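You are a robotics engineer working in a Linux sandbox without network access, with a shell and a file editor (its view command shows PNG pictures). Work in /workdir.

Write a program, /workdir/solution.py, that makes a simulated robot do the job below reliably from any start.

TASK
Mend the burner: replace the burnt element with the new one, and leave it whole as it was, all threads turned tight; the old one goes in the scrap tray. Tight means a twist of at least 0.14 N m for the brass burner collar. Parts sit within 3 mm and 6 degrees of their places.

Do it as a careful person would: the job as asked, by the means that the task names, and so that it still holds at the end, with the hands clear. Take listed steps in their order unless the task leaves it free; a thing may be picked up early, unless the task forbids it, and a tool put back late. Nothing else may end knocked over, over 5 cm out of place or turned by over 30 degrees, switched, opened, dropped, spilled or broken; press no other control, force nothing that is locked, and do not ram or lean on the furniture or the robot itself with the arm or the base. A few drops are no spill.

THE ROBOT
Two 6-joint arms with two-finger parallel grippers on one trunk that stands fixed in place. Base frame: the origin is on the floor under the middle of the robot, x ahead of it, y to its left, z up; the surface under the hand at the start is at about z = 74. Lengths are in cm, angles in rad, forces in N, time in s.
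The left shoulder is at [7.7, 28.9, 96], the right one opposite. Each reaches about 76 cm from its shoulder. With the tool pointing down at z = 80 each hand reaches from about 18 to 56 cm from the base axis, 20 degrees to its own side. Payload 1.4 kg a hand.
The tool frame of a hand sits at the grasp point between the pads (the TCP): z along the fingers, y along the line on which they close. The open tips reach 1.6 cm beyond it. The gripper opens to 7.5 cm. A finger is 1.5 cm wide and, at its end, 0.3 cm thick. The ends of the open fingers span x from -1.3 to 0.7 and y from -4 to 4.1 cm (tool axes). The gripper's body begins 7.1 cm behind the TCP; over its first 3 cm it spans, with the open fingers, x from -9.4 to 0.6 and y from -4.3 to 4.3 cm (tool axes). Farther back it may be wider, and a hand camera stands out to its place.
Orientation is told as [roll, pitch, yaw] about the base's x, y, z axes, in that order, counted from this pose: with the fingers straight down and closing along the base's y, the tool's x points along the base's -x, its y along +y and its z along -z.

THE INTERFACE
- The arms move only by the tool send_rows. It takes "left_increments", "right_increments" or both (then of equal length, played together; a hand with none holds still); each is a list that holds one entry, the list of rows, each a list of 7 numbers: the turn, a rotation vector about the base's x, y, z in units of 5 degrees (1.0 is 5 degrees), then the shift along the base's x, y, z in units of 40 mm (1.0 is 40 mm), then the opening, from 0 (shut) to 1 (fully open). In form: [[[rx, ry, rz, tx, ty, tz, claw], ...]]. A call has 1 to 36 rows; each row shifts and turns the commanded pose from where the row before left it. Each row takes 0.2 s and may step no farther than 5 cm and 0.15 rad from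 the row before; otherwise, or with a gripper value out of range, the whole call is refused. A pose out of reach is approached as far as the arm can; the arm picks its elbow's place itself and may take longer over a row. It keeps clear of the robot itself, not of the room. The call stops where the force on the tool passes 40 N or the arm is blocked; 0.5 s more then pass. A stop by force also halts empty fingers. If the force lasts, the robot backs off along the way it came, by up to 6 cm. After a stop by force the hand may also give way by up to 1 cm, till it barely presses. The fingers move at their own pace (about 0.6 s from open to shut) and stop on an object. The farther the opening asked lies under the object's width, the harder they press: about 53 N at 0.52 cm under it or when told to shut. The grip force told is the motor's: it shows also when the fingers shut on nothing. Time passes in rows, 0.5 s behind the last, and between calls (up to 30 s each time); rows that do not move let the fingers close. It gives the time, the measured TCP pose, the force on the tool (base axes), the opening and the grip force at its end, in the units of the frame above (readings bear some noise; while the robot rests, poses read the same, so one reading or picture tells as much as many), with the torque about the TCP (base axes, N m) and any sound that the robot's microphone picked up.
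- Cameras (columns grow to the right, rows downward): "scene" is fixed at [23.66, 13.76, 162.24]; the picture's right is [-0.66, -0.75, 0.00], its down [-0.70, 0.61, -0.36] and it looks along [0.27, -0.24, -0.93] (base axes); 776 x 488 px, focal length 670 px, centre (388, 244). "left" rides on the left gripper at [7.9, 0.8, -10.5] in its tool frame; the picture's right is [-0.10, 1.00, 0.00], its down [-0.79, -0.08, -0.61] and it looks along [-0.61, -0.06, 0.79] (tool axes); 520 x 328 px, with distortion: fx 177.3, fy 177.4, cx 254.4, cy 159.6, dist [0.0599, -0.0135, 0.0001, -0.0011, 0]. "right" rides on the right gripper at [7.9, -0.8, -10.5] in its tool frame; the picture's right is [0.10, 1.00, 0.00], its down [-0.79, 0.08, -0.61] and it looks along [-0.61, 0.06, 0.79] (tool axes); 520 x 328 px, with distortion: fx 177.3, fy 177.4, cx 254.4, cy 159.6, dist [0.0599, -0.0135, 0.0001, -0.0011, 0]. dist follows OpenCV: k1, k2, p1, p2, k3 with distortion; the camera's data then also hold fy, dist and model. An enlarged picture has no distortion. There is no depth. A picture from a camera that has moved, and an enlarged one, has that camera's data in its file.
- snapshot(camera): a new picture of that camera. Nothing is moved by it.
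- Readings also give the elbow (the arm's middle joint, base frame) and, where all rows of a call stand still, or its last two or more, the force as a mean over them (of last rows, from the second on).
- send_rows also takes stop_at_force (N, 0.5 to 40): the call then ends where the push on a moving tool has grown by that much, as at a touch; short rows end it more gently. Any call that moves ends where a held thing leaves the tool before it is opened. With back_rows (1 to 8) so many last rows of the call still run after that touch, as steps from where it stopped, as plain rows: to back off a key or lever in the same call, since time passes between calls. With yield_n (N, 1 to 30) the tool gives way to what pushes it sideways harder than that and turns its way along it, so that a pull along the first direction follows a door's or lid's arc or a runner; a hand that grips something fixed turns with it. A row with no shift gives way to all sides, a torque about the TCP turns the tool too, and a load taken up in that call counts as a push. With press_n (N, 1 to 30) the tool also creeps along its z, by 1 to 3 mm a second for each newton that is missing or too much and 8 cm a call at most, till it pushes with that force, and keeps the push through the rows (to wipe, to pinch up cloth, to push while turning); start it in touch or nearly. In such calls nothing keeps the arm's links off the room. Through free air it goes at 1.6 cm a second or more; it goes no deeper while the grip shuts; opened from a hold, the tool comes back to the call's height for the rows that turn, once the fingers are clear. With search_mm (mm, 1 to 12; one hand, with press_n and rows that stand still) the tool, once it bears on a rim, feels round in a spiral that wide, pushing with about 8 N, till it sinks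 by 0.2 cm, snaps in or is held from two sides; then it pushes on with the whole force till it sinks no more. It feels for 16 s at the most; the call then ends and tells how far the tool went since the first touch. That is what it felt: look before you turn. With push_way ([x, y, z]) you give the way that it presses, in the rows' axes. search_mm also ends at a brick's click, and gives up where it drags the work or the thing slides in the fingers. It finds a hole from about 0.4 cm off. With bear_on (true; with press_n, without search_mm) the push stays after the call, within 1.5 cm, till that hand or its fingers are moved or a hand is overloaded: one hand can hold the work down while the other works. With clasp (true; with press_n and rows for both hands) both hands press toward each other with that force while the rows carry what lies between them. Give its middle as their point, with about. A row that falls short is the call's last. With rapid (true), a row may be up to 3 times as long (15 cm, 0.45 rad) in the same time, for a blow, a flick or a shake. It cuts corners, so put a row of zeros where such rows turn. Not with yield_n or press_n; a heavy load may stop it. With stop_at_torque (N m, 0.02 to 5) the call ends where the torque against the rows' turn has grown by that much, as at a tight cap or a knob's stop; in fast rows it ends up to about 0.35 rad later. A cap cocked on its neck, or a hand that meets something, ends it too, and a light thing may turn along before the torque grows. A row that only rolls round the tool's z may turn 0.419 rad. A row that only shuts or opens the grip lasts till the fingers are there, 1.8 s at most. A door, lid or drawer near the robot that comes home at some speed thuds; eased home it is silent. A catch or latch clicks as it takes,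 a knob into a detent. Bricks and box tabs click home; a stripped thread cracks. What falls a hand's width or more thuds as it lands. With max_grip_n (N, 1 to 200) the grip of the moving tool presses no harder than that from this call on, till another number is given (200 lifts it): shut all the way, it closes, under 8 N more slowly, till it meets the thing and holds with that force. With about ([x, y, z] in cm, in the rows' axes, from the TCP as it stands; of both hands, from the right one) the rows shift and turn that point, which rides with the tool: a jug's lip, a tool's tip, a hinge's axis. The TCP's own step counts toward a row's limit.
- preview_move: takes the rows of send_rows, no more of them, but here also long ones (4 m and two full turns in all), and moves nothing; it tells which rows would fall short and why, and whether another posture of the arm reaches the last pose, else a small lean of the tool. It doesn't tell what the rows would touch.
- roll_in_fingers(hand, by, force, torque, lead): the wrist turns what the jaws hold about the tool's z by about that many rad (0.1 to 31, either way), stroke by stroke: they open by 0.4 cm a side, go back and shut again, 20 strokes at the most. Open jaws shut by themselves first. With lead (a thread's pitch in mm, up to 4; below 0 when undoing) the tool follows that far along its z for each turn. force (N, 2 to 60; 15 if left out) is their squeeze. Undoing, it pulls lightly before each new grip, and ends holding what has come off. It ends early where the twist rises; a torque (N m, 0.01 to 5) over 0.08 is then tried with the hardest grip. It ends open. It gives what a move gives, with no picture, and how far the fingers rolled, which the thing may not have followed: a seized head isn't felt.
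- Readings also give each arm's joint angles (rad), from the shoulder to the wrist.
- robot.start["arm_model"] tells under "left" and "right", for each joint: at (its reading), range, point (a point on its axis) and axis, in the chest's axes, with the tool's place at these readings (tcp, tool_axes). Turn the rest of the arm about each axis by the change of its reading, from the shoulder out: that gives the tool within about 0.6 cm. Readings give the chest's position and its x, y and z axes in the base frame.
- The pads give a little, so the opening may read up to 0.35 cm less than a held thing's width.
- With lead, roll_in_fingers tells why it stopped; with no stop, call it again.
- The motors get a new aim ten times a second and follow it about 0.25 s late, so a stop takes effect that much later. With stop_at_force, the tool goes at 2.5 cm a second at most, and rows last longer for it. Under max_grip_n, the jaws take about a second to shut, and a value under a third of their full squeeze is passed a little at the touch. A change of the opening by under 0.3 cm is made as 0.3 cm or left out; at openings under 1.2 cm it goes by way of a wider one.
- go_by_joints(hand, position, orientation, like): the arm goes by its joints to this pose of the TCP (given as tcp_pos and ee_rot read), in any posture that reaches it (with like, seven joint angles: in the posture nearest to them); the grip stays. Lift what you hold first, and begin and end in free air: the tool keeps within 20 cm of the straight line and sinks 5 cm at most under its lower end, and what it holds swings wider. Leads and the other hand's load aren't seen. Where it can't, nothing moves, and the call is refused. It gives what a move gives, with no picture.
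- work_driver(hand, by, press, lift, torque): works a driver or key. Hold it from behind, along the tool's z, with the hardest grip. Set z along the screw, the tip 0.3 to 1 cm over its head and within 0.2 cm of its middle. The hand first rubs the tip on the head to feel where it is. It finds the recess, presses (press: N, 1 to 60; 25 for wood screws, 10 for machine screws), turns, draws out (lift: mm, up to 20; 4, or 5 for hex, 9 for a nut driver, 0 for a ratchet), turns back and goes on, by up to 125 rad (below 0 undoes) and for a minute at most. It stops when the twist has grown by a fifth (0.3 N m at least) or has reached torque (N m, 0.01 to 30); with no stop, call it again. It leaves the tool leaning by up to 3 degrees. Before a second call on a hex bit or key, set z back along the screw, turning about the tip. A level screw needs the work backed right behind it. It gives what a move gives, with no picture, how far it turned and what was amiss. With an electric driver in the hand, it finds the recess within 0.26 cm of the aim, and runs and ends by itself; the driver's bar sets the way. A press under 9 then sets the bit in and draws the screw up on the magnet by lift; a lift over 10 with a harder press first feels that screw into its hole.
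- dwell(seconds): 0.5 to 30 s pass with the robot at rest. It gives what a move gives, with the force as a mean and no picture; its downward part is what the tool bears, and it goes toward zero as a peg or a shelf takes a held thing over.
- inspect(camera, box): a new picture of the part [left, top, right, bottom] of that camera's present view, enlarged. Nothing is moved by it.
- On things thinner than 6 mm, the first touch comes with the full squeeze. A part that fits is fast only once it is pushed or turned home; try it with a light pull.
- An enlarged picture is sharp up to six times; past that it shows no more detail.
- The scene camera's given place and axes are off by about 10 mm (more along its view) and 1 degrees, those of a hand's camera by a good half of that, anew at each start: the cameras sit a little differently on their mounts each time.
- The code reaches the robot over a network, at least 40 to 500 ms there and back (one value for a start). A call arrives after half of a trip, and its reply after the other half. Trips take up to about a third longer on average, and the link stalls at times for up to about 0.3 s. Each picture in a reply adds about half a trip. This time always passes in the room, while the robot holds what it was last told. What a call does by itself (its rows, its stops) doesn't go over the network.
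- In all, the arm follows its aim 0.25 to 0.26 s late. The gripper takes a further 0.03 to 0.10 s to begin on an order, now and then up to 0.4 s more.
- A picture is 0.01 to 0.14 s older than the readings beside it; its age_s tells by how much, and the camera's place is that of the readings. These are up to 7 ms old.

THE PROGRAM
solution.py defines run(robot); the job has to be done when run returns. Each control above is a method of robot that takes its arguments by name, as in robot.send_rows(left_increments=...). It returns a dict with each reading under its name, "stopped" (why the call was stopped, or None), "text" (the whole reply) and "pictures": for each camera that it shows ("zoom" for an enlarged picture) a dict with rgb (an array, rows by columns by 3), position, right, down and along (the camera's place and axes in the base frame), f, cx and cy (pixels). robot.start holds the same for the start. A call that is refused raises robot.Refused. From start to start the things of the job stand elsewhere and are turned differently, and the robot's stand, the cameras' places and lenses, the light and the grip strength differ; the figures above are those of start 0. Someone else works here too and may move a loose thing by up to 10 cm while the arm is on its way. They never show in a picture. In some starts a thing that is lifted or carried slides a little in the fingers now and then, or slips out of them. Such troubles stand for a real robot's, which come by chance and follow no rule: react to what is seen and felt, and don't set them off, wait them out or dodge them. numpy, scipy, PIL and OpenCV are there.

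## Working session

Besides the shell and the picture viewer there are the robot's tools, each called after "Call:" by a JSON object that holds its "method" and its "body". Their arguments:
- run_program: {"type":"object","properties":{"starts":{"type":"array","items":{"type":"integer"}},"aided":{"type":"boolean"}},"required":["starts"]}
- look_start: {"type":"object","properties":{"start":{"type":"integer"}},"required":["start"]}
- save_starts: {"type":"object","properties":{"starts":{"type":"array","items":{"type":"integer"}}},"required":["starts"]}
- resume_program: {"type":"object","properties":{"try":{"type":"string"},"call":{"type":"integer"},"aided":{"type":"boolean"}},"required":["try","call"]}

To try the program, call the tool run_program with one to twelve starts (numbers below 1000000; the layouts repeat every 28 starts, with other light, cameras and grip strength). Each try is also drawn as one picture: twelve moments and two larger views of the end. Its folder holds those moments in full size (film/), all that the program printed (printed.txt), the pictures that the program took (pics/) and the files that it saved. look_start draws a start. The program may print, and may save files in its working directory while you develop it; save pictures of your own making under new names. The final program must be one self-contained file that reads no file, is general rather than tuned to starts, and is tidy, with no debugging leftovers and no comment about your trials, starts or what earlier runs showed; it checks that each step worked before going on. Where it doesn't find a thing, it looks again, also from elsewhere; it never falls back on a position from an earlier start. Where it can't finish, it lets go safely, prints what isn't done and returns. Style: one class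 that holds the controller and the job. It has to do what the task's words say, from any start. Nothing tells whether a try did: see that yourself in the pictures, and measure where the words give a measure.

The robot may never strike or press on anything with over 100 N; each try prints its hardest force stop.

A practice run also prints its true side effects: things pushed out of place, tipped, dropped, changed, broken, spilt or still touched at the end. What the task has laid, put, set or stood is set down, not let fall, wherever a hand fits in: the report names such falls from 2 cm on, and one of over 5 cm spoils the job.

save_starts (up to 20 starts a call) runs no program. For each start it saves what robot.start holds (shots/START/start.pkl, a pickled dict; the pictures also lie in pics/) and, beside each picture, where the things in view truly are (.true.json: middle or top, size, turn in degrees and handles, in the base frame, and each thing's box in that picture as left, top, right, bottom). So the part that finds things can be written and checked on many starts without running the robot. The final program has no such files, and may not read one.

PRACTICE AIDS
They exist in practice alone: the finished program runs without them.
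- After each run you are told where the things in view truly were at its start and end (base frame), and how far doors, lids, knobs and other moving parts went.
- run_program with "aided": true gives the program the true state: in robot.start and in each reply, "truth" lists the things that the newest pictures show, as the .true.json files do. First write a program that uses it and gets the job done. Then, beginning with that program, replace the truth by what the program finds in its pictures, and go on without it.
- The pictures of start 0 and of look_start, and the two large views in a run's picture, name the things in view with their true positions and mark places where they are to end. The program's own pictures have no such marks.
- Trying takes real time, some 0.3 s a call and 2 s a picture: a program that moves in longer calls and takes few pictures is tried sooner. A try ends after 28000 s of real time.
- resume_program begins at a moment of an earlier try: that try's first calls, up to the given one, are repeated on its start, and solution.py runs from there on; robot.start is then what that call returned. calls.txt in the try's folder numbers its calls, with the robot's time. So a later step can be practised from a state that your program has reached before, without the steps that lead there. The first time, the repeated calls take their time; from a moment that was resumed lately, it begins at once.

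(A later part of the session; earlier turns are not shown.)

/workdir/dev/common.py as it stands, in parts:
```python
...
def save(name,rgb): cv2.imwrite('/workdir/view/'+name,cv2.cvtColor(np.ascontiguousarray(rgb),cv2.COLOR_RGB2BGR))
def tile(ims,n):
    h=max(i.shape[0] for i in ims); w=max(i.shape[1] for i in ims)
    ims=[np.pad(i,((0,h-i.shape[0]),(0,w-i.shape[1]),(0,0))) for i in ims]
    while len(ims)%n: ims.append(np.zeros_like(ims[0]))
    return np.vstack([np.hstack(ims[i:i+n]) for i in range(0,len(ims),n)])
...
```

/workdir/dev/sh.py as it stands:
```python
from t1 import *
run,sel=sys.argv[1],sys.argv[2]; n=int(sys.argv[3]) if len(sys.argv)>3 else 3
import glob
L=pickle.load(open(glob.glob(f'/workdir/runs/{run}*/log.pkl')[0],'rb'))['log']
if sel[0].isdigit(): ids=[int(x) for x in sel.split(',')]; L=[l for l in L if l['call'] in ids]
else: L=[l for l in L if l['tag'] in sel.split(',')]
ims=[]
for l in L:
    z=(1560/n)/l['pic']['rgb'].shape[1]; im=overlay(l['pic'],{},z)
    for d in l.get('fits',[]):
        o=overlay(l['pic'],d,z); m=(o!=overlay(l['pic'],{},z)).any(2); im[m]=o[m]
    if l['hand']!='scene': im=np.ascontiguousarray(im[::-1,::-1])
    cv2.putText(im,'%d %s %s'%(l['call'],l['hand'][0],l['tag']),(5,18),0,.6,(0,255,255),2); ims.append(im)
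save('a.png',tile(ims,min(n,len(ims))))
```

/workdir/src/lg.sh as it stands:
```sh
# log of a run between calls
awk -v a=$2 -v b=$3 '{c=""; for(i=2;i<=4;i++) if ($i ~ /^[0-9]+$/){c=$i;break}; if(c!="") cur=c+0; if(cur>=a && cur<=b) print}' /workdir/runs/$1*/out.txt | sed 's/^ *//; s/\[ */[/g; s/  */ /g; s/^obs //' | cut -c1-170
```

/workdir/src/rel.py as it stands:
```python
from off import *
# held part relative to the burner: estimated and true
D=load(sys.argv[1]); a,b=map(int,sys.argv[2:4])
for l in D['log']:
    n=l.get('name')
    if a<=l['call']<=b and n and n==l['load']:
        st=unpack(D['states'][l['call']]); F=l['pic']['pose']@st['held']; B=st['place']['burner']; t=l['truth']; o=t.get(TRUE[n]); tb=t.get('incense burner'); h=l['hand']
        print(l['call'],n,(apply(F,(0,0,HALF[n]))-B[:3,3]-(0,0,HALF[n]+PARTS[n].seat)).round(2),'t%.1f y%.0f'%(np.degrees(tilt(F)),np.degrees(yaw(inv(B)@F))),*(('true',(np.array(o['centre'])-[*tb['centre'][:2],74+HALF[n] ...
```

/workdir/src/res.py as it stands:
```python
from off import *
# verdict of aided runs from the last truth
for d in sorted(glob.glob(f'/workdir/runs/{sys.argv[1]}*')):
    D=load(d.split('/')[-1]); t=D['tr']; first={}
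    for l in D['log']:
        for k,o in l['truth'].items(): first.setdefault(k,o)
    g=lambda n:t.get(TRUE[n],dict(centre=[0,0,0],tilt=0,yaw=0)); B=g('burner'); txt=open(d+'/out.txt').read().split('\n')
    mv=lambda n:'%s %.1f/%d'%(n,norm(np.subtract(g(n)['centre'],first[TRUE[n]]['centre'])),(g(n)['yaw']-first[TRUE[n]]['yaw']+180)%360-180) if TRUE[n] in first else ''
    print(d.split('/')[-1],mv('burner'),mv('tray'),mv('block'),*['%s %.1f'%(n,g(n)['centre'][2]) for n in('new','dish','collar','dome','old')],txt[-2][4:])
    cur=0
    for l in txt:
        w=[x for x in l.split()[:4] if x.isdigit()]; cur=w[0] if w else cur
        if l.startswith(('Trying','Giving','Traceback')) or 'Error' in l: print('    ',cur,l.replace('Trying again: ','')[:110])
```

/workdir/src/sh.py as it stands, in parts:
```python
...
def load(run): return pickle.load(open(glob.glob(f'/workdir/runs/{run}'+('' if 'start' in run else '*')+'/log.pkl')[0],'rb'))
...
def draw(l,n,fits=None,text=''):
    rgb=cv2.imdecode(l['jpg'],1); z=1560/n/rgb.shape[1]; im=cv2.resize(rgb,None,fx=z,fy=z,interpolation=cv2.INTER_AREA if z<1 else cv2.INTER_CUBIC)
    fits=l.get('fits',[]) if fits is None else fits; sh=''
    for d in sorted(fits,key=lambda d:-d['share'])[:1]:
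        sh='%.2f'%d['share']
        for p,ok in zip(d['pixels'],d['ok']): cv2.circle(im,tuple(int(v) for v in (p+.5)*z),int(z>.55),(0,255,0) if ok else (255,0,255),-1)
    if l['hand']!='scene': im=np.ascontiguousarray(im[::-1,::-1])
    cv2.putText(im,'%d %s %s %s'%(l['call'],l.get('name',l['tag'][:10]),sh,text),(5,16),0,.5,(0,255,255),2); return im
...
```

```bash
cd /workdir/src; python res.py 027; python mv.py 027 | sed -E 's/ tool .*//' | cut -c1-120; grep -c '>wiggle' ../runs/027*/out.txt | sed 's/.*start//; s/.out.txt//' | tr '\n' ' '
```

```text
027_start0 burner 0.2/-1 tray 0.0/0 block 0.0/0 new 80.4 dish 82.4 collar 81.7 dome 86.5 old 75.6 calls 403 clock 722.5 real 968 cpu 44
     364 the dome slipped out of the fingers.
027_start10 burner 0.0/1 tray 0.0/0 block 0.0/0 new 80.4 dish 82.4 collar 81.7 dome 86.5 old 75.6 calls 375 clock 742.0 real 970 cpu 52
027_start11 burner 0.1/1 tray 0.0/0 block 0.0/0 new 80.4 dish 82.4 collar 81.7 dome 86.5 old 75.6 calls 387 clock 818.1 real 1025 cpu 41
027_start12 burner 0.0/0 tray 0.0/0 block 0.0/0 new 80.4 dish 82.4 collar 81.7 dome 86.5 old 75.6 calls 542 clock 977.9 real 1232 cpu 172
     172 the new element is not where it was.
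     211 the new element is not where it was.
     286 the new element is not where it was.
027_start13 burner 0.0/0 tray 0.0/0 block 0.0/0 new 75.2 dish 76.2 collar 76.5 dome 76.9 old 75.6 calls 378 clock 587.0 real 659 cpu 46
     375 Giving up: a step failed again and again. Not done: plug in the new element; put back the guard ring and the d
027_start4 burner 0.1/-1 tray 0.0/0 block 0.0/0 new 80.4 dish 82.4 collar 81.7 dome 86.5 old 75.6 calls 372 clock 719.2 real 954 cpu 49
027_start5 burner 0.1/0 tray 0.0/0 block 0.0/0 new 80.4 dish 82.4 collar 81.7 dome 86.5 old 75.6 calls 369 clock 659.0 real 910 cpu 41
027_start6 burner 0.0/0 tray 0.0/0 block 0.0/0 new 80.4 dish 82.4 collar 81.7 dome 86.5 old 75.6 calls 403 clock 762.2 real 1008 cpu 54
027_start7 burner 0.1/0 tray 0.0/0 block 0.0/0 new 80.4 dish 74.7 collar 76.5 dome 76.9 old 75.6 calls 292 clock 499.2 real 659 cpu 36
     245 the collar is not where it was.
     292 Traceback (most recent call last):
     292 ValueError: operands could not be broadcast together with shapes (3,) (2,) 
027_start8 burner 0.0/0 tray 0.0/0 block 0.0/0 new 80.4 dish 74.7 collar 76.5 dome 76.9 old 75.6 calls 315 clock 579.8 real 731 cpu 62
     123 the collar is not free yet.
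     234 the guard ring with the dish slipped out of the fingers.
     315 Traceback (most recent call last):
     315 ValueError: operands could not be broadcast together with shapes (3,) (2,) 
027_start0
027_start10
027_start11
027_start12
   new element 282-286 [60.1, -30.9, 75.2] t0->[64.4, -36.4, 75.1] t30
027_start13
027_start4
027_start5
027_start6
027_start7
   brass burner collar 242-245 [51.9, -22.5, 76.5] t0->[56.0, -17.4, 76.5] t0
   clay guard ring 271-274 [46.6, -10.6, 81.1] t0->[46.8, -10.6, 81.5] t12
   steel incense dish 271-283 [46.6, -10.6, 82.4] t0->[48.0, -23.0, 74.7] t0
027_start8
   new element 299-302 [47.7, -9.1, 80.4] t0->[47.8, -9.0, 80.8] t12
   clay guard ring 299-302 [47.7, -9.0, 81.1] t0->[48.0, -8.9, 81.6] t15
   new element 303-306 [47.8, -9.0, 80.8] t12->[47.7, -9.1, 80.4] t0
   steel incense dish 299-306 [47.7, -9.0, 82.4] t0->[53.0, -20.1, 75.3] t23
   steel incense dish 306-312 [53.0, -20.1, 75.3] t23->[53.2, -19.9, 74.7] t0
0:0 10:0 11:0 12:0 13:0 4:0 5:0 6:0 7:1 8:1 
```

```bash
cd /workdir/src; tail -8 ../runs/027_start7/out.txt | cut -c1-150; sh lg.sh 027_start7 256 275 | sed -E 's/sag \[[^]]*\] //; s/ true .*//' | cut -c1-110; python rel.py 027_start7 255 280; python rel.py 027_start8 285 305; grep -h pins ../runs/027_start13/out.txt | cut -c1-100 | head -12
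```

```text
    self.send([nudged(aim, step) for step in circles * np.sin(phase / 6)[:, None] ** 2])
               ~~~~~~^^^^^^^^^^^
  File "solution.py", line 182, in nudged
    return pose(rot(step[:3]) @ frame[:3, :3], frame[:3, 3] + step[3:])
                                               ~~~~~~~~~~~~~^~~~~~~~~~
ValueError: operands could not be broadcast together with shapes (3,) (2,) 

END calls 292 clock 499.2 real 659 cpu 36
mv 257 [56.1 -18. 78.2] miss [0.4 0.1 0.76] 0.022 [0.7, 0.9, -2.7]
258 collar H 0.87 [56.17 -17.96 75.03] t1.2 y0
>put burner 258 441.7 r [56.12 -17.99 78.18] F [0.7, 0.9, -2.7] M [-0.03, 0.01, 0.03] op 5.78 31.0
mv 259 [46.7 -11.1 89.4] miss [0.29 0.07 0.46] 0.017 [2.5, 2.0, -1.3]
mv 260 [47. -11.1 88.8] miss [-0.01 0.08 -0.04] 0.006 [-2.5, -1.1, -2.0]
261 collar H 0.89 [47.1 -11.05 85.68] t0.4 y12
262 burner 0.84 [47.15 -10.95 74.01] t0.1 y87
>seat 262 446.9 r [46.98 -11.08 88.82] F [-2.5, -1.1, -2.0] M [0.02, -0.03, 0.04] op 5.78 31.0
mv 263 ~ [47. -11.1 87.4] miss [0.08 0.08 -0.03] 0.003 [0.4, -0.3, -1.7]
264 burner 0.86 [47.13 -10.94 74.01] t0.1 y87
265 collar H 0.87 [47.1 -11.04 84.18] t0.2 y12
mv 266 ~ [47.1 -10.9 86.8] miss [-0.05 -0.1 -0.01] 0.003 [1.1, 0.4, -1.7]
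267 burner 0.86 [47.13 -10.92 74.01] t0.1 y87
268 collar H 0.87 [47.18 -10.85 83.67] t0.1 y12
mv 269 ~ [47. -11. 87.] miss [0.01 -0.02 -0.13] 0.002 [-2.0, -0.3, -2.4]
270 burner 0.86 [47.13 -10.92 74.01] t0.1 y87
271 collar H 0.87 [47.13 -10.91 83.78] t0.2 y12
mv 272 ~ [47. -11. 85.3] miss [0. 0.02 0.17] 0.002 [0.4, 0.4, -2.3]
mv 273 ~ [47.5 -10.9 84.9] miss [-0.5 -0.09 -0.8 ] 0.028 [-5.0, -2.2, 1.5]
274 burner 0.86 [47.12 -10.91 74.01] t0.1 y88
275 collar H 0.87 [47.75 -10.81 81.75] t1.7 y13
>wiggle 275 464.6 r [47.56 -10.9 84.9 ] F [-5.0, -2.2, 1.5] M [0.03, -0.1, -0.01] op 5.78 30.8
>let_go 275 464.6 r [47.56 -10.9 84.9 ] F [-5.0, -2.2, 1.5] M [0.03, -0.1, -0.01] op 5.78 30.8
>put table 275 464.6 r [47.56 -10.9 84.9 ] F [-5.0, -2.2, 1.5] M [0.03, -0.1, -0.01] op 5.78 30.8
258 collar [ 9.12 -7.02 -4.18] t1.2 y-87 true [ 9.  -7.  -4.2] 1 115.0 [0.7, 0.9, -2.7] sock 0.0
261 collar [ 0.01 -0.1   6.47] t0.4 y-75 true [-0.1 -0.1  6.5] 0 128.0 [-2.5, -1.1, -2.0] sock 0.0
265 collar [-0.02 -0.1   4.98] t0.2 y-75 true [-0.1 -0.2  5. ] 0 128.0 [0.4, -0.3, -1.7] sock 0.0
268 collar [0.05 0.07 4.47] t0.1 y-75 true [0.  0.  4.5] 0 128.0 [1.1, 0.4, -1.7] sock 0.0
271 collar [0.01 0.02 4.58] t0.2 y-75 true [ 0.  -0.1  4.5] 0 128.0 [-2.0, -0.3, -2.4] sock 0.0
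275 collar [0.56 0.08 2.55] t1.7 y-75 true [0.5 0.  2.5] 2 128.0 [-5.0, -2.2, 1.5] sock 0.0
278 collar [ -0.25 -12.57  -2.72] t0.1 y-88 true [ -0.3 -12.5  -2.7] 0 115.0 [-0.9, 0.0, -1.1] sock 0.0
286 collar [-0.23 -0.18  6.14] t0.9 y-0 true [-0.4  0.   6. ] 1 129.0 [7.5, 3.8, -0.3] sock 1.6
290 collar [-0.18 -0.08  4.7 ] t0.6 y0 true [-0.2 -0.1  4.7] 0 129.0 [-0.1, -0.5, -2.3] sock 1.6
293 collar [-0.08 -0.02  4.39] t0.2 y0 true [-0.1  0.   4.3] 0 129.0 [-0.7, -1.1, -0.8] sock 1.6
296 collar [0.18 0.04 4.67] t0.2 y-0 true [0.1 0.  4.7] 0 129.0 [-0.3, -0.2, -1.0] sock 1.6
299 collar [-0.04 -0.02  4.5 ] t0.1 y-0 true [-0.1  0.   4.5] 0 129.0 [1.2, 1.0, -1.1] sock 1.6
303 collar [0.66 0.25 2.96] t1.8 y-0 true [0.6 0.2 3. ] 2 129.0 [0.9, 0.3, 1.9] sock 1.6
   pins 171 False [105.   46.8  18.  -10.3  72. ] y0 true [46.2, -31.2, 75.2] t0 y68 err [0.82 0.29 
   pins 175 False [104.   50.5  28.4  -2.8  72. ] y0 true [46.1, -31.1, 77.3] t0 y68 err [0.66 0.23 
   pins 179 False [106.   49.   22.4  -9.7  72. ] y105 true [46.6, -2.2, 77.5] t1 y173 err [-0.08  0
   pins 191 False [ 6.   1.8  0.  -1.5 70.5] y105 true [47.0, -2.0, 75.2] t0 y173 err [0.01 0.76 0.1
   pins 195 False [ 6.   1.8  0.  -1.5 70.5] y105 true [47.0, -2.0, 76.9] t0 y173 err [0.01 0.76 0.1
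   pins 198 False [ 6.   1.9  0.  -1.3 70.5] y60 true [46.5, -2.1, 77.9] t0 y128 err [0.   0.62 0.13
   pins 210 False [27.   1.1  0.1  0.   0. ] y60 true [46.8, -1.9, 75.2] t0 y128 err [0.03 0.62 0.14
   pins 214 False [ 28.    2.7   1.2   0.5 -28.5] y60 true [46.8, -1.9, 77.1] t1 y128 err [0.14 0.67
   pins 217 False [29.   1.7  0.4  0.  -7.5] y45 true [46.3, -2.3, 77.7] t1 y113 err [0.06 0.78 0.2 
   pins 220 False [ 28.    2.3   1.    0.  -25.5] y60 true [46.3, -2.1, 77.6] t1 y128 err [0.1  0.59
   pins 234 False [25.   0.5  0.4 -0.   4.5] y60 true [46.9, -1.8, 75.2] t0 y128 err [0.05 0.63 0.14
   pins 238 False [ 27.    2.4   1.6   0.5 -34.5] y60 true [46.9, -1.8, 77.0] t0 y128 err [0.04 0.71
```

```bash
cd /workdir/src; cat > sh2.py <<'E'
from sh import *
n=int(sys.argv[1]); ims=[]
for a in sys.argv[2:]:
    run,sel=a.split(':'); ims+=[draw(l,n,[] if 'x' in sel else None) for l in load(run)['log'] if str(l['call']) in sel.split(',')]
save('a.png',tile(ims,n))
E
python sh2.py 4 027_start7:271,274,275,x 027_start8:303,x 027_start13:171,191,210,x 027_start12:172; sh lg.sh 027_start12 165 215 | grep -v ^mv | sed -E 's/ F .*//' | cut -c1-130 | head -20; for s in 0 4 5 6 10 11 12; do awk '/^>take collar burner/{f=1} f&&/^>seat/{g=1} g&&/^>release/{exit} g' ../runs/027_start$s/out.txt | grep ' mv' | tail -4 | sed -E 's/.*\] miss (\[[^]]*\]).*/\1/; s/  */ /g' | tr '\n' ' '; echo; done
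```

```text
168 old 0.77 [52.96 15.09 74.86] t2.8 y15 true [53.6, 13.8, 75.6] t3 y-75 err [-0.69 1.26 0.46]
>take new burner 168 305.1 r [52.35 14.74 81.25]
172 new 0.49 FAIL [55.37 -55.64 79.71] t174.1 y-111 true [60.1, -30.9, 75.2] t0 y-164 err [-4.83 -24.81 3.31]
Trying again: the new element is not where it was.
>back_off 172 318.5 r [55.31 -54.79 83.87]
>find new 174 322.1 r [55.26 -54.81 89.23]
182 new 0.39 FAIL [55.45 -57.43 77.42] t127.2 y36 true [60.1, -30.9, 75.2] t0 y-164 err [-4.11 -27.31 1.49]
190 new 0.47 FAIL [54.43 -54.17 75.75] t68.4 y55 true [60.1, -30.9, 75.2] t0 y-164 err [-4.79 -23.95 0.99]
198 new 0.43 FAIL [48.59 -66.74 77.3 ] t158.6 y-137 true [60.1, -30.9, 75.2] t0 y-164 err [-11.82 -35.52 0.98]
206 new 0.57 [56.49 -57.42 78.83] t161.6 y-138 true [60.1, -30.9, 75.2] t0 y-164 err [-3.87 -26.25 2.49]
>take new burner 206 394.6 r [53.91 -55.74 89.66]
209 new 0.54 [55.49 -56.32 78.27] t166.0 y-135 true [60.1, -30.9, 75.2] t0 y-164 err [-4.81 -25.22 1.91]
211 new 0.41 FAIL [55.49 -56.32 78.27] t166.0 y-135 true [60.1, -30.9, 75.2] t0 y-164 err [-4.81 -25.22 1.91]
Trying again: the new element is not where it was.
>back_off 211 404.7 r [54.59 -55.35 77.44]
>find new 213 408.4 r [54.68 -55.35 83.36]
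[ 0.07 -0.06 -0.08] [-0.08 -0.11 0.02] [-0.13 0.01 -0.07] [-0.06 -0.02 -0.42] 
[ 0.03 0.01 -0.09] [0.1 0.02 0. ] [-0. 0.03 -0.11] [-0.03 -0.05 -0.46] 
[ 0.05 0.03 -0.01] [-0. 0.03 0.01] [0.08 0.04 0.06] [-0.02 -0.07 -0.46] 
[-0.04 0.07 0.08] [ 0.02 -0.06 0.03] [ 0.05 -0.04 -0.16] [ 0.07 -0.1 -0.44] 
[ 0.07 -0.02 0.1 ] [-0.02 -0.03 0.06] [-0.01 -0.01 0.03] [-0.04 -0.03 -0.43] 
[0.05 0. 0. ] [-0.05 -0.04 -0.07] [-0.08 -0.01 0.01] [-0.02 -0.01 -0.43] 
[0.03 0.04 0.2 ] [ 0.02 -0.04 -0.12] [ 0.05 -0.14 -0.09] [-0.04 -0.08 -0.52] 
```

View /workdir/view/a.png

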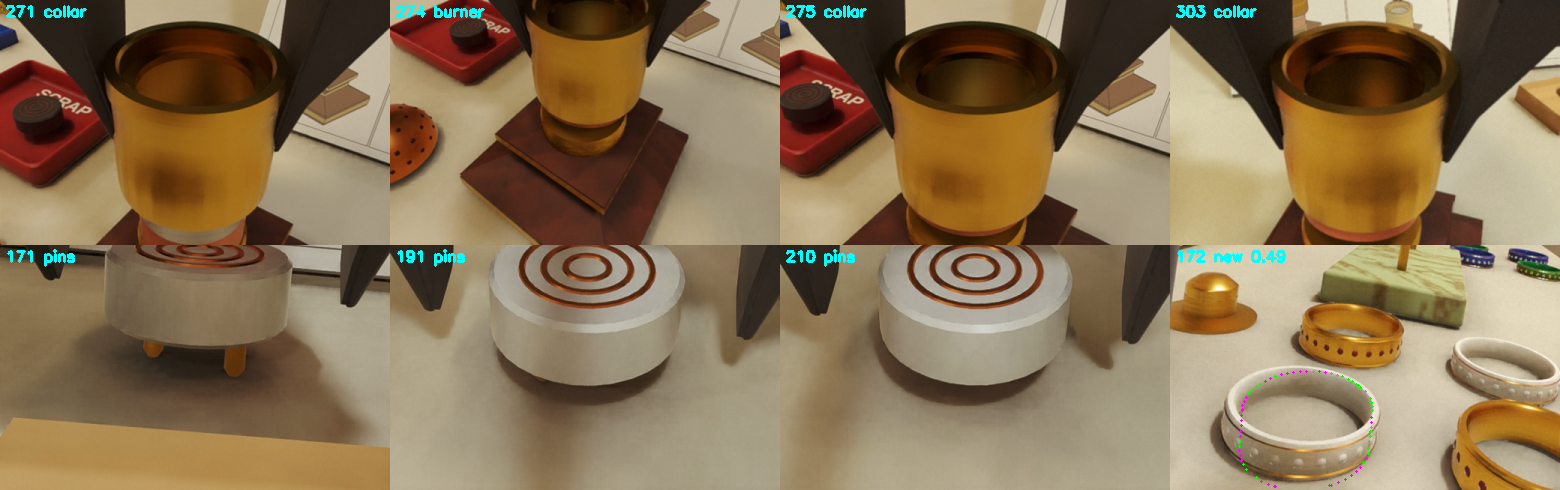

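```bash
cd /workdir/src && wc -l *.py | tail -50 && cat a_data.py
```

```text
   143 a_data.py
   446 b_geo.py
   542 c_ctl.py
   492 d_job.py
    73 dev.py
     8 ed.py
    28 f1.py
    11 g1.py
     9 g2.py
    13 g3.py
     9 m1.py
    69 mock.py
    15 mv.py
    15 o1.py
    45 o2.py
     9 o3.py
    14 o4.py
    22 o5.py
    45 o6.py
    44 o7.py
    19 off.py
    11 r1.py
    12 r2.py
     8 rel.py
    13 res.py
    11 room.py
    18 rp.py
    22 sh.py
     5 sh2.py
     7 smoke.py
     6 tw.py
    61 x1.py
    19 x2.py
    12 x3.py
     8 x4.py
    17 x5.py
    14 x6.py
    13 x7.py
     8 x8.py
    13 x9.py
  2349 total
"""Mend the incense burner: take it apart, change the element and put it together again.

Every thing is a solid of known profile, and its pose is measured by fitting that solid's edges
to enlarged pictures of the hand cameras. Sightings of the burner and of the hand's own fingers
also feed a Kalman filter that learns how the arm and its camera differ from their readings.
Lengths are in cm, angles in rad, and poses are 4x4 matrices.
"""
from collections import namedtuple
from contextlib import suppress
from functools import reduce
from itertools import islice, product

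import cv2
import numpy as np
from numpy.linalg import inv, norm
from scipy.spatial.transform import Rotation

TABLE_Z = 74.0
ZENITH = np.array([40.0, 0, 5000])
SIDE = {"left": 1, "right": -1}

TABLE, WOOD, GOLD, BRASS, RIM = (170, 165, 140), (58, 28, 22), (110, 70, 22), (140, 92, 20), (105, 70, 15)
COPPER, CLAY, STEEL, SHADE, RED = (135, 55, 18), (160, 70, 38), (140, 130, 105), (84, 73, 61), (140, 30, 22)
GLAZE, DIM = (175, 85, 45), (73, 62, 50)
WHITE, GREY, COIL, SOOT, EMBER = (200, 195, 175), (145, 135, 105), (140, 70, 30), (62, 50, 40), (85, 42, 28)


def element(top, side, coil):
    rings = [(r, 2.4, colour) for r, colour in zip((1.27, 1.13, 0.87, 0.72, 0.46, 0.32), (top, coil) * 3)]
    return [(0, 1, side), (1.67, 1.03, side), (1.8, 1.13, side), (1.8, 2.3, side), (1.71, 2.38, top), *rings,
            (0, 2.4, top)]


# Profiles: radius, height, and the colour of the face that ends there.
SHAPES = {
    "base": [(0, 0.2, WOOD), (5.5, 0.23, WOOD), (5.52, 0.44, WOOD), (5.54, 1.31, GOLD), (5.52, 1.59, WOOD),
             (3.04, 3.02, WOOD), (3.05, 3.52, GOLD), (3.67, 4.5, WOOD), (3.64, 5, GOLD), (0, 5, WOOD)],
    "neck": [(0, 5, BRASS), (2.5, 5, BRASS), (2.5, 6, BRASS), (2.33, 6.22, BRASS), (0, 6.2, BRASS)],
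    "collar": [(2.55, 0, BRASS), (2.96, 0.02, BRASS), (2.99, 1.7, BRASS), (2.85, 2.1, BRASS), (2.83, 3.8, BRASS),
               (2.89, 4.1, BRASS), (2.95, 5.1, BRASS), (2.61, 5.1, RIM), (2.4, 4.3, BRASS), (2, 4.28, BRASS),
               (2.06, 3.94, RIM), (2.45, 3.9, RIM), (2.55, 0, RIM)],
    "dome": [(0, 0, COPPER), (2.3, 0, COPPER), (2.4, 0.7, COPPER), (2.91, 0.68, COPPER), (2.81, 1.53, COPPER),
             (2.52, 2.18, COPPER), (1.89, 2.98, COPPER), (1.05, 3.5, COPPER), (0.39, 3.76, COPPER),
             (0.68, 4.18, COPPER), (0.68, 5.28, COPPER), (0.2, 5.8, COPPER), (0, 5.8, COPPER)],
    "ring": [(1.9, 0, CLAY), (2.34, 0, GLAZE), (2.34, 1.7, CLAY), (1.4, 1.7, GLAZE), (1.4, 1.45, CLAY),
             (1.9, 1.45, GLAZE), (1.9, 0, CLAY)],
    "dish": [(0, 0, STEEL), (1.35, 0, SHADE), (1.35, 0.3, STEEL), (2.34, 0.3, SHADE), (2.34, 1.5, STEEL),
             (2.1, 1.5, SHADE), (2.1, 0.5, SOOT), (0, 0.5, DIM)],
    "old": element(SOOT, SOOT, EMBER),
    "new": element(WHITE, GREY, COIL),
    "pin": [(0, 0, BRASS), (0.07, 0, BRASS), (0.17, 0.2, BRASS), (0.17, 1, BRASS)],
    "tray": [(0, 0, RED), (5, 0, RED), (5, 2.2, RED), (4.6, 2.2, RED), (4.6, 0.4, RED), (0, 0.4, RED)],
}
SQUARE = {"base", "tray"}


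def up(z):
    """The pose, or the shift, z above the origin."""
    out = np.eye(4)
    out[2, 3] = z
    return out


# The solids of each thing. The guard ring and the dish that sits in it are moved as one, unless they come apart.
BODIES = {
    "burner": [("base", up(0)), ("neck", up(0))],
    "tray": [("tray", np.diag([1.2, 1, 1, 1]))],
    "guard": [("ring", up(0)), ("dish", up(1.4))],
    **{name: [(name, up(0))] for name in ("dome", "collar", "dish", "ring", "old", "new")},
}

# seat: height of the part's foot in the whole burner; entry: how far it slides on to get there;
# width, band: its width at the grip, and the heights between which the finger tips may end;
# lean, force: the best lean of the hand, and its grip; rights: the tilt from which it stands up by itself;
# rests: the tilts at which it can lie.
Part = namedtuple("Part", "title seat entry width band lean force rights rests")
ELEMENT_RESTS, TUBE_RESTS = (0.52, np.pi / 2, np.pi), (np.pi / 2, np.pi)
PARTS = {
    "old": Part("burnt element", 5.2, 1.0, 3.6, (1.25, 2.1), 0.45, 50, 0.4, ELEMENT_RESTS),
    "new": Part("new element", 5.2, 1.0, 3.6, (1.2, 2.1), 0.7, 200, 0.4, ELEMENT_RESTS),
    "guard": Part("guard ring with the dish", 6.2, 1.4, 4.68, (0.6, 2.6), 0.4, 25, 0.6, ()),
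    "ring": Part("guard ring", 6.2, 1.4, 4.68, (0.4, 1.3), 0.4, 25, 0.8, TUBE_RESTS),
    "dish": Part("dish", 7.6, 0.3, 4.68, (0.45, 1.2), 0.4, 25, 0.9, TUBE_RESTS),
    "collar": Part("collar", 5.2, 3.2, 5.9, (1.2, 4.5), 0.25, 35, 0.6, TUBE_RESTS),
    "dome": Part("dome", 9.6, 0.7, 1.36, (4.05, 5.4), 0.35, 30, 0.8, (2.15,)),
}
PITCH, THREAD, PIN_OFFSET = 0.25, 0.76, 0.9
TIGHT = 0.3  # N m as the motors reckon it: the twist asked for, with a margin for their friction

# How a thing shows from above: its radius and height, and the bounds of its tone.
Look = namedtuple("Look", "radius height low high")
LOOKS = {
    "burner": Look(6, 3, (-9, 0.27, 0), (-0.8, 0.7, 0.55)),
    "tray": Look(5.5, 1, (-9, 0.8, -1), (0, 9, 0.45)),
    "new": Look(2, 2, (-0.7, -1, -1), (9, 0.35, 0.35)),
    "old": Look(1.8, 2, (-9, 0, -1), (-0.6, 0.7, 0.4)),
    "guard": Look(2.3, 2, (-9, -1, -1), (-0.3, 0.9, 0.65)),
    "ring": Look(2.3, 1.5, (-9, 0.5, 0.2), (9, 1, 0.8)),
    "dish": Look(2.3, 1, (-9, -1, -1), (-0.25, 0.35, 0.45)),
    "collar": Look(3, 3, (-9, 0.15, 0.55), (9, 0.7, 9)),
    "dome": Look(2.7, 2.5, (-9, 0.45, 0.45), (9, 0.95, 1.1)),
}

# The table's surface in front of the robot, cell by cell.
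CELL = 0.5
GRID = np.dstack(np.broadcast_arrays(*np.ogrid[15:80:CELL, -70:70:CELL], TABLE_Z))

# The outline of a finger as its camera sees it, from the middle of its pad.
FINGER = np.array([(0.7, 1.92, -4.5), (0.7, 1.3, -3), (0.7, 0.62, -1.3), (0.7, 0.2, 1.55), (0.55, 0, 1.6),
                   (-0.8, 0, 1.6), (-2.09, 0, 0), (-4.62, 0.23, -2.4)])

# Points on the hand behind its finger tips (tool frame), each with the room that it needs.
HULL = np.array([(7.9, 0, -10.5, 3.5)] + [(x, y * s, z, 1) for s in (1, 0, -1) for x, y, z in (
    (0.7, 4.5, -4), (-5, 4.5, -3), (0.6, 5, -7.1), (-4.4, 5, -7.1), (-9.4, 5, -7.1), (0.6, 5, -14),
    (-9.4, 5, -14), (-12, 4, -18), (-12, 4, -26), (-4, 4, -26))])

# For each joint: how far it trails its aim by friction, how near its ends it may come, and from where on it is strained.
FRICTION = np.array([3, 5, 0, 5, 4, 5, 3]) / 1000
MARGIN, COMFORT = np.array([0.05, 0.05, 0, 0.25, 0.03, 0.2, 0.08]), np.array([0.15, 0.15, 0, 0.4, 0.15, 0.3, 0.25])

# How far an arm may differ from its readings: for each joint its zero, its sag under load, its scale
# and its play; then turn and shift of the arm's stand, of the tool from place to place, and of the camera.
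ARM_SD = np.r_[[0.035] * 7, 0.001, 0.002, 0.001, 0.003, 0.006, 0.01, 0.005, [0.008] * 5, 0.003, 0.003, [0.0008] * 7,
               [0.004] * 3, [0.1] * 3, [0.003] * 3, [0.05] * 3, [0.01] * 3, [0.45] * 3]
JOINTS, PLAY, STAND, DRIFT, MOUNT = slice(0, 28), slice(21, 28), slice(28, 34), slice(34, 40), slice(40, 46)
SLOT = {"left": slice(0, 46), "right": slice(46, 92), "burner": slice(92, 98)}
EDGE_NOISE = 2.0

# A fitted pose, with the share of its edges that were met and the information matrix that they give.
Fit = namedtuple("Fit", "share frame info")

# A way to move a part: the tool's pose on the part, and the part's pose on the burner, the tray or the table.
Plan = namedtuple("Plan", "cost hand grip support goal")


class Mishap(Exception):
    """A step went wrong, and may be tried again."""


class Stuck(Exception):
    """The job cannot go on."""
```

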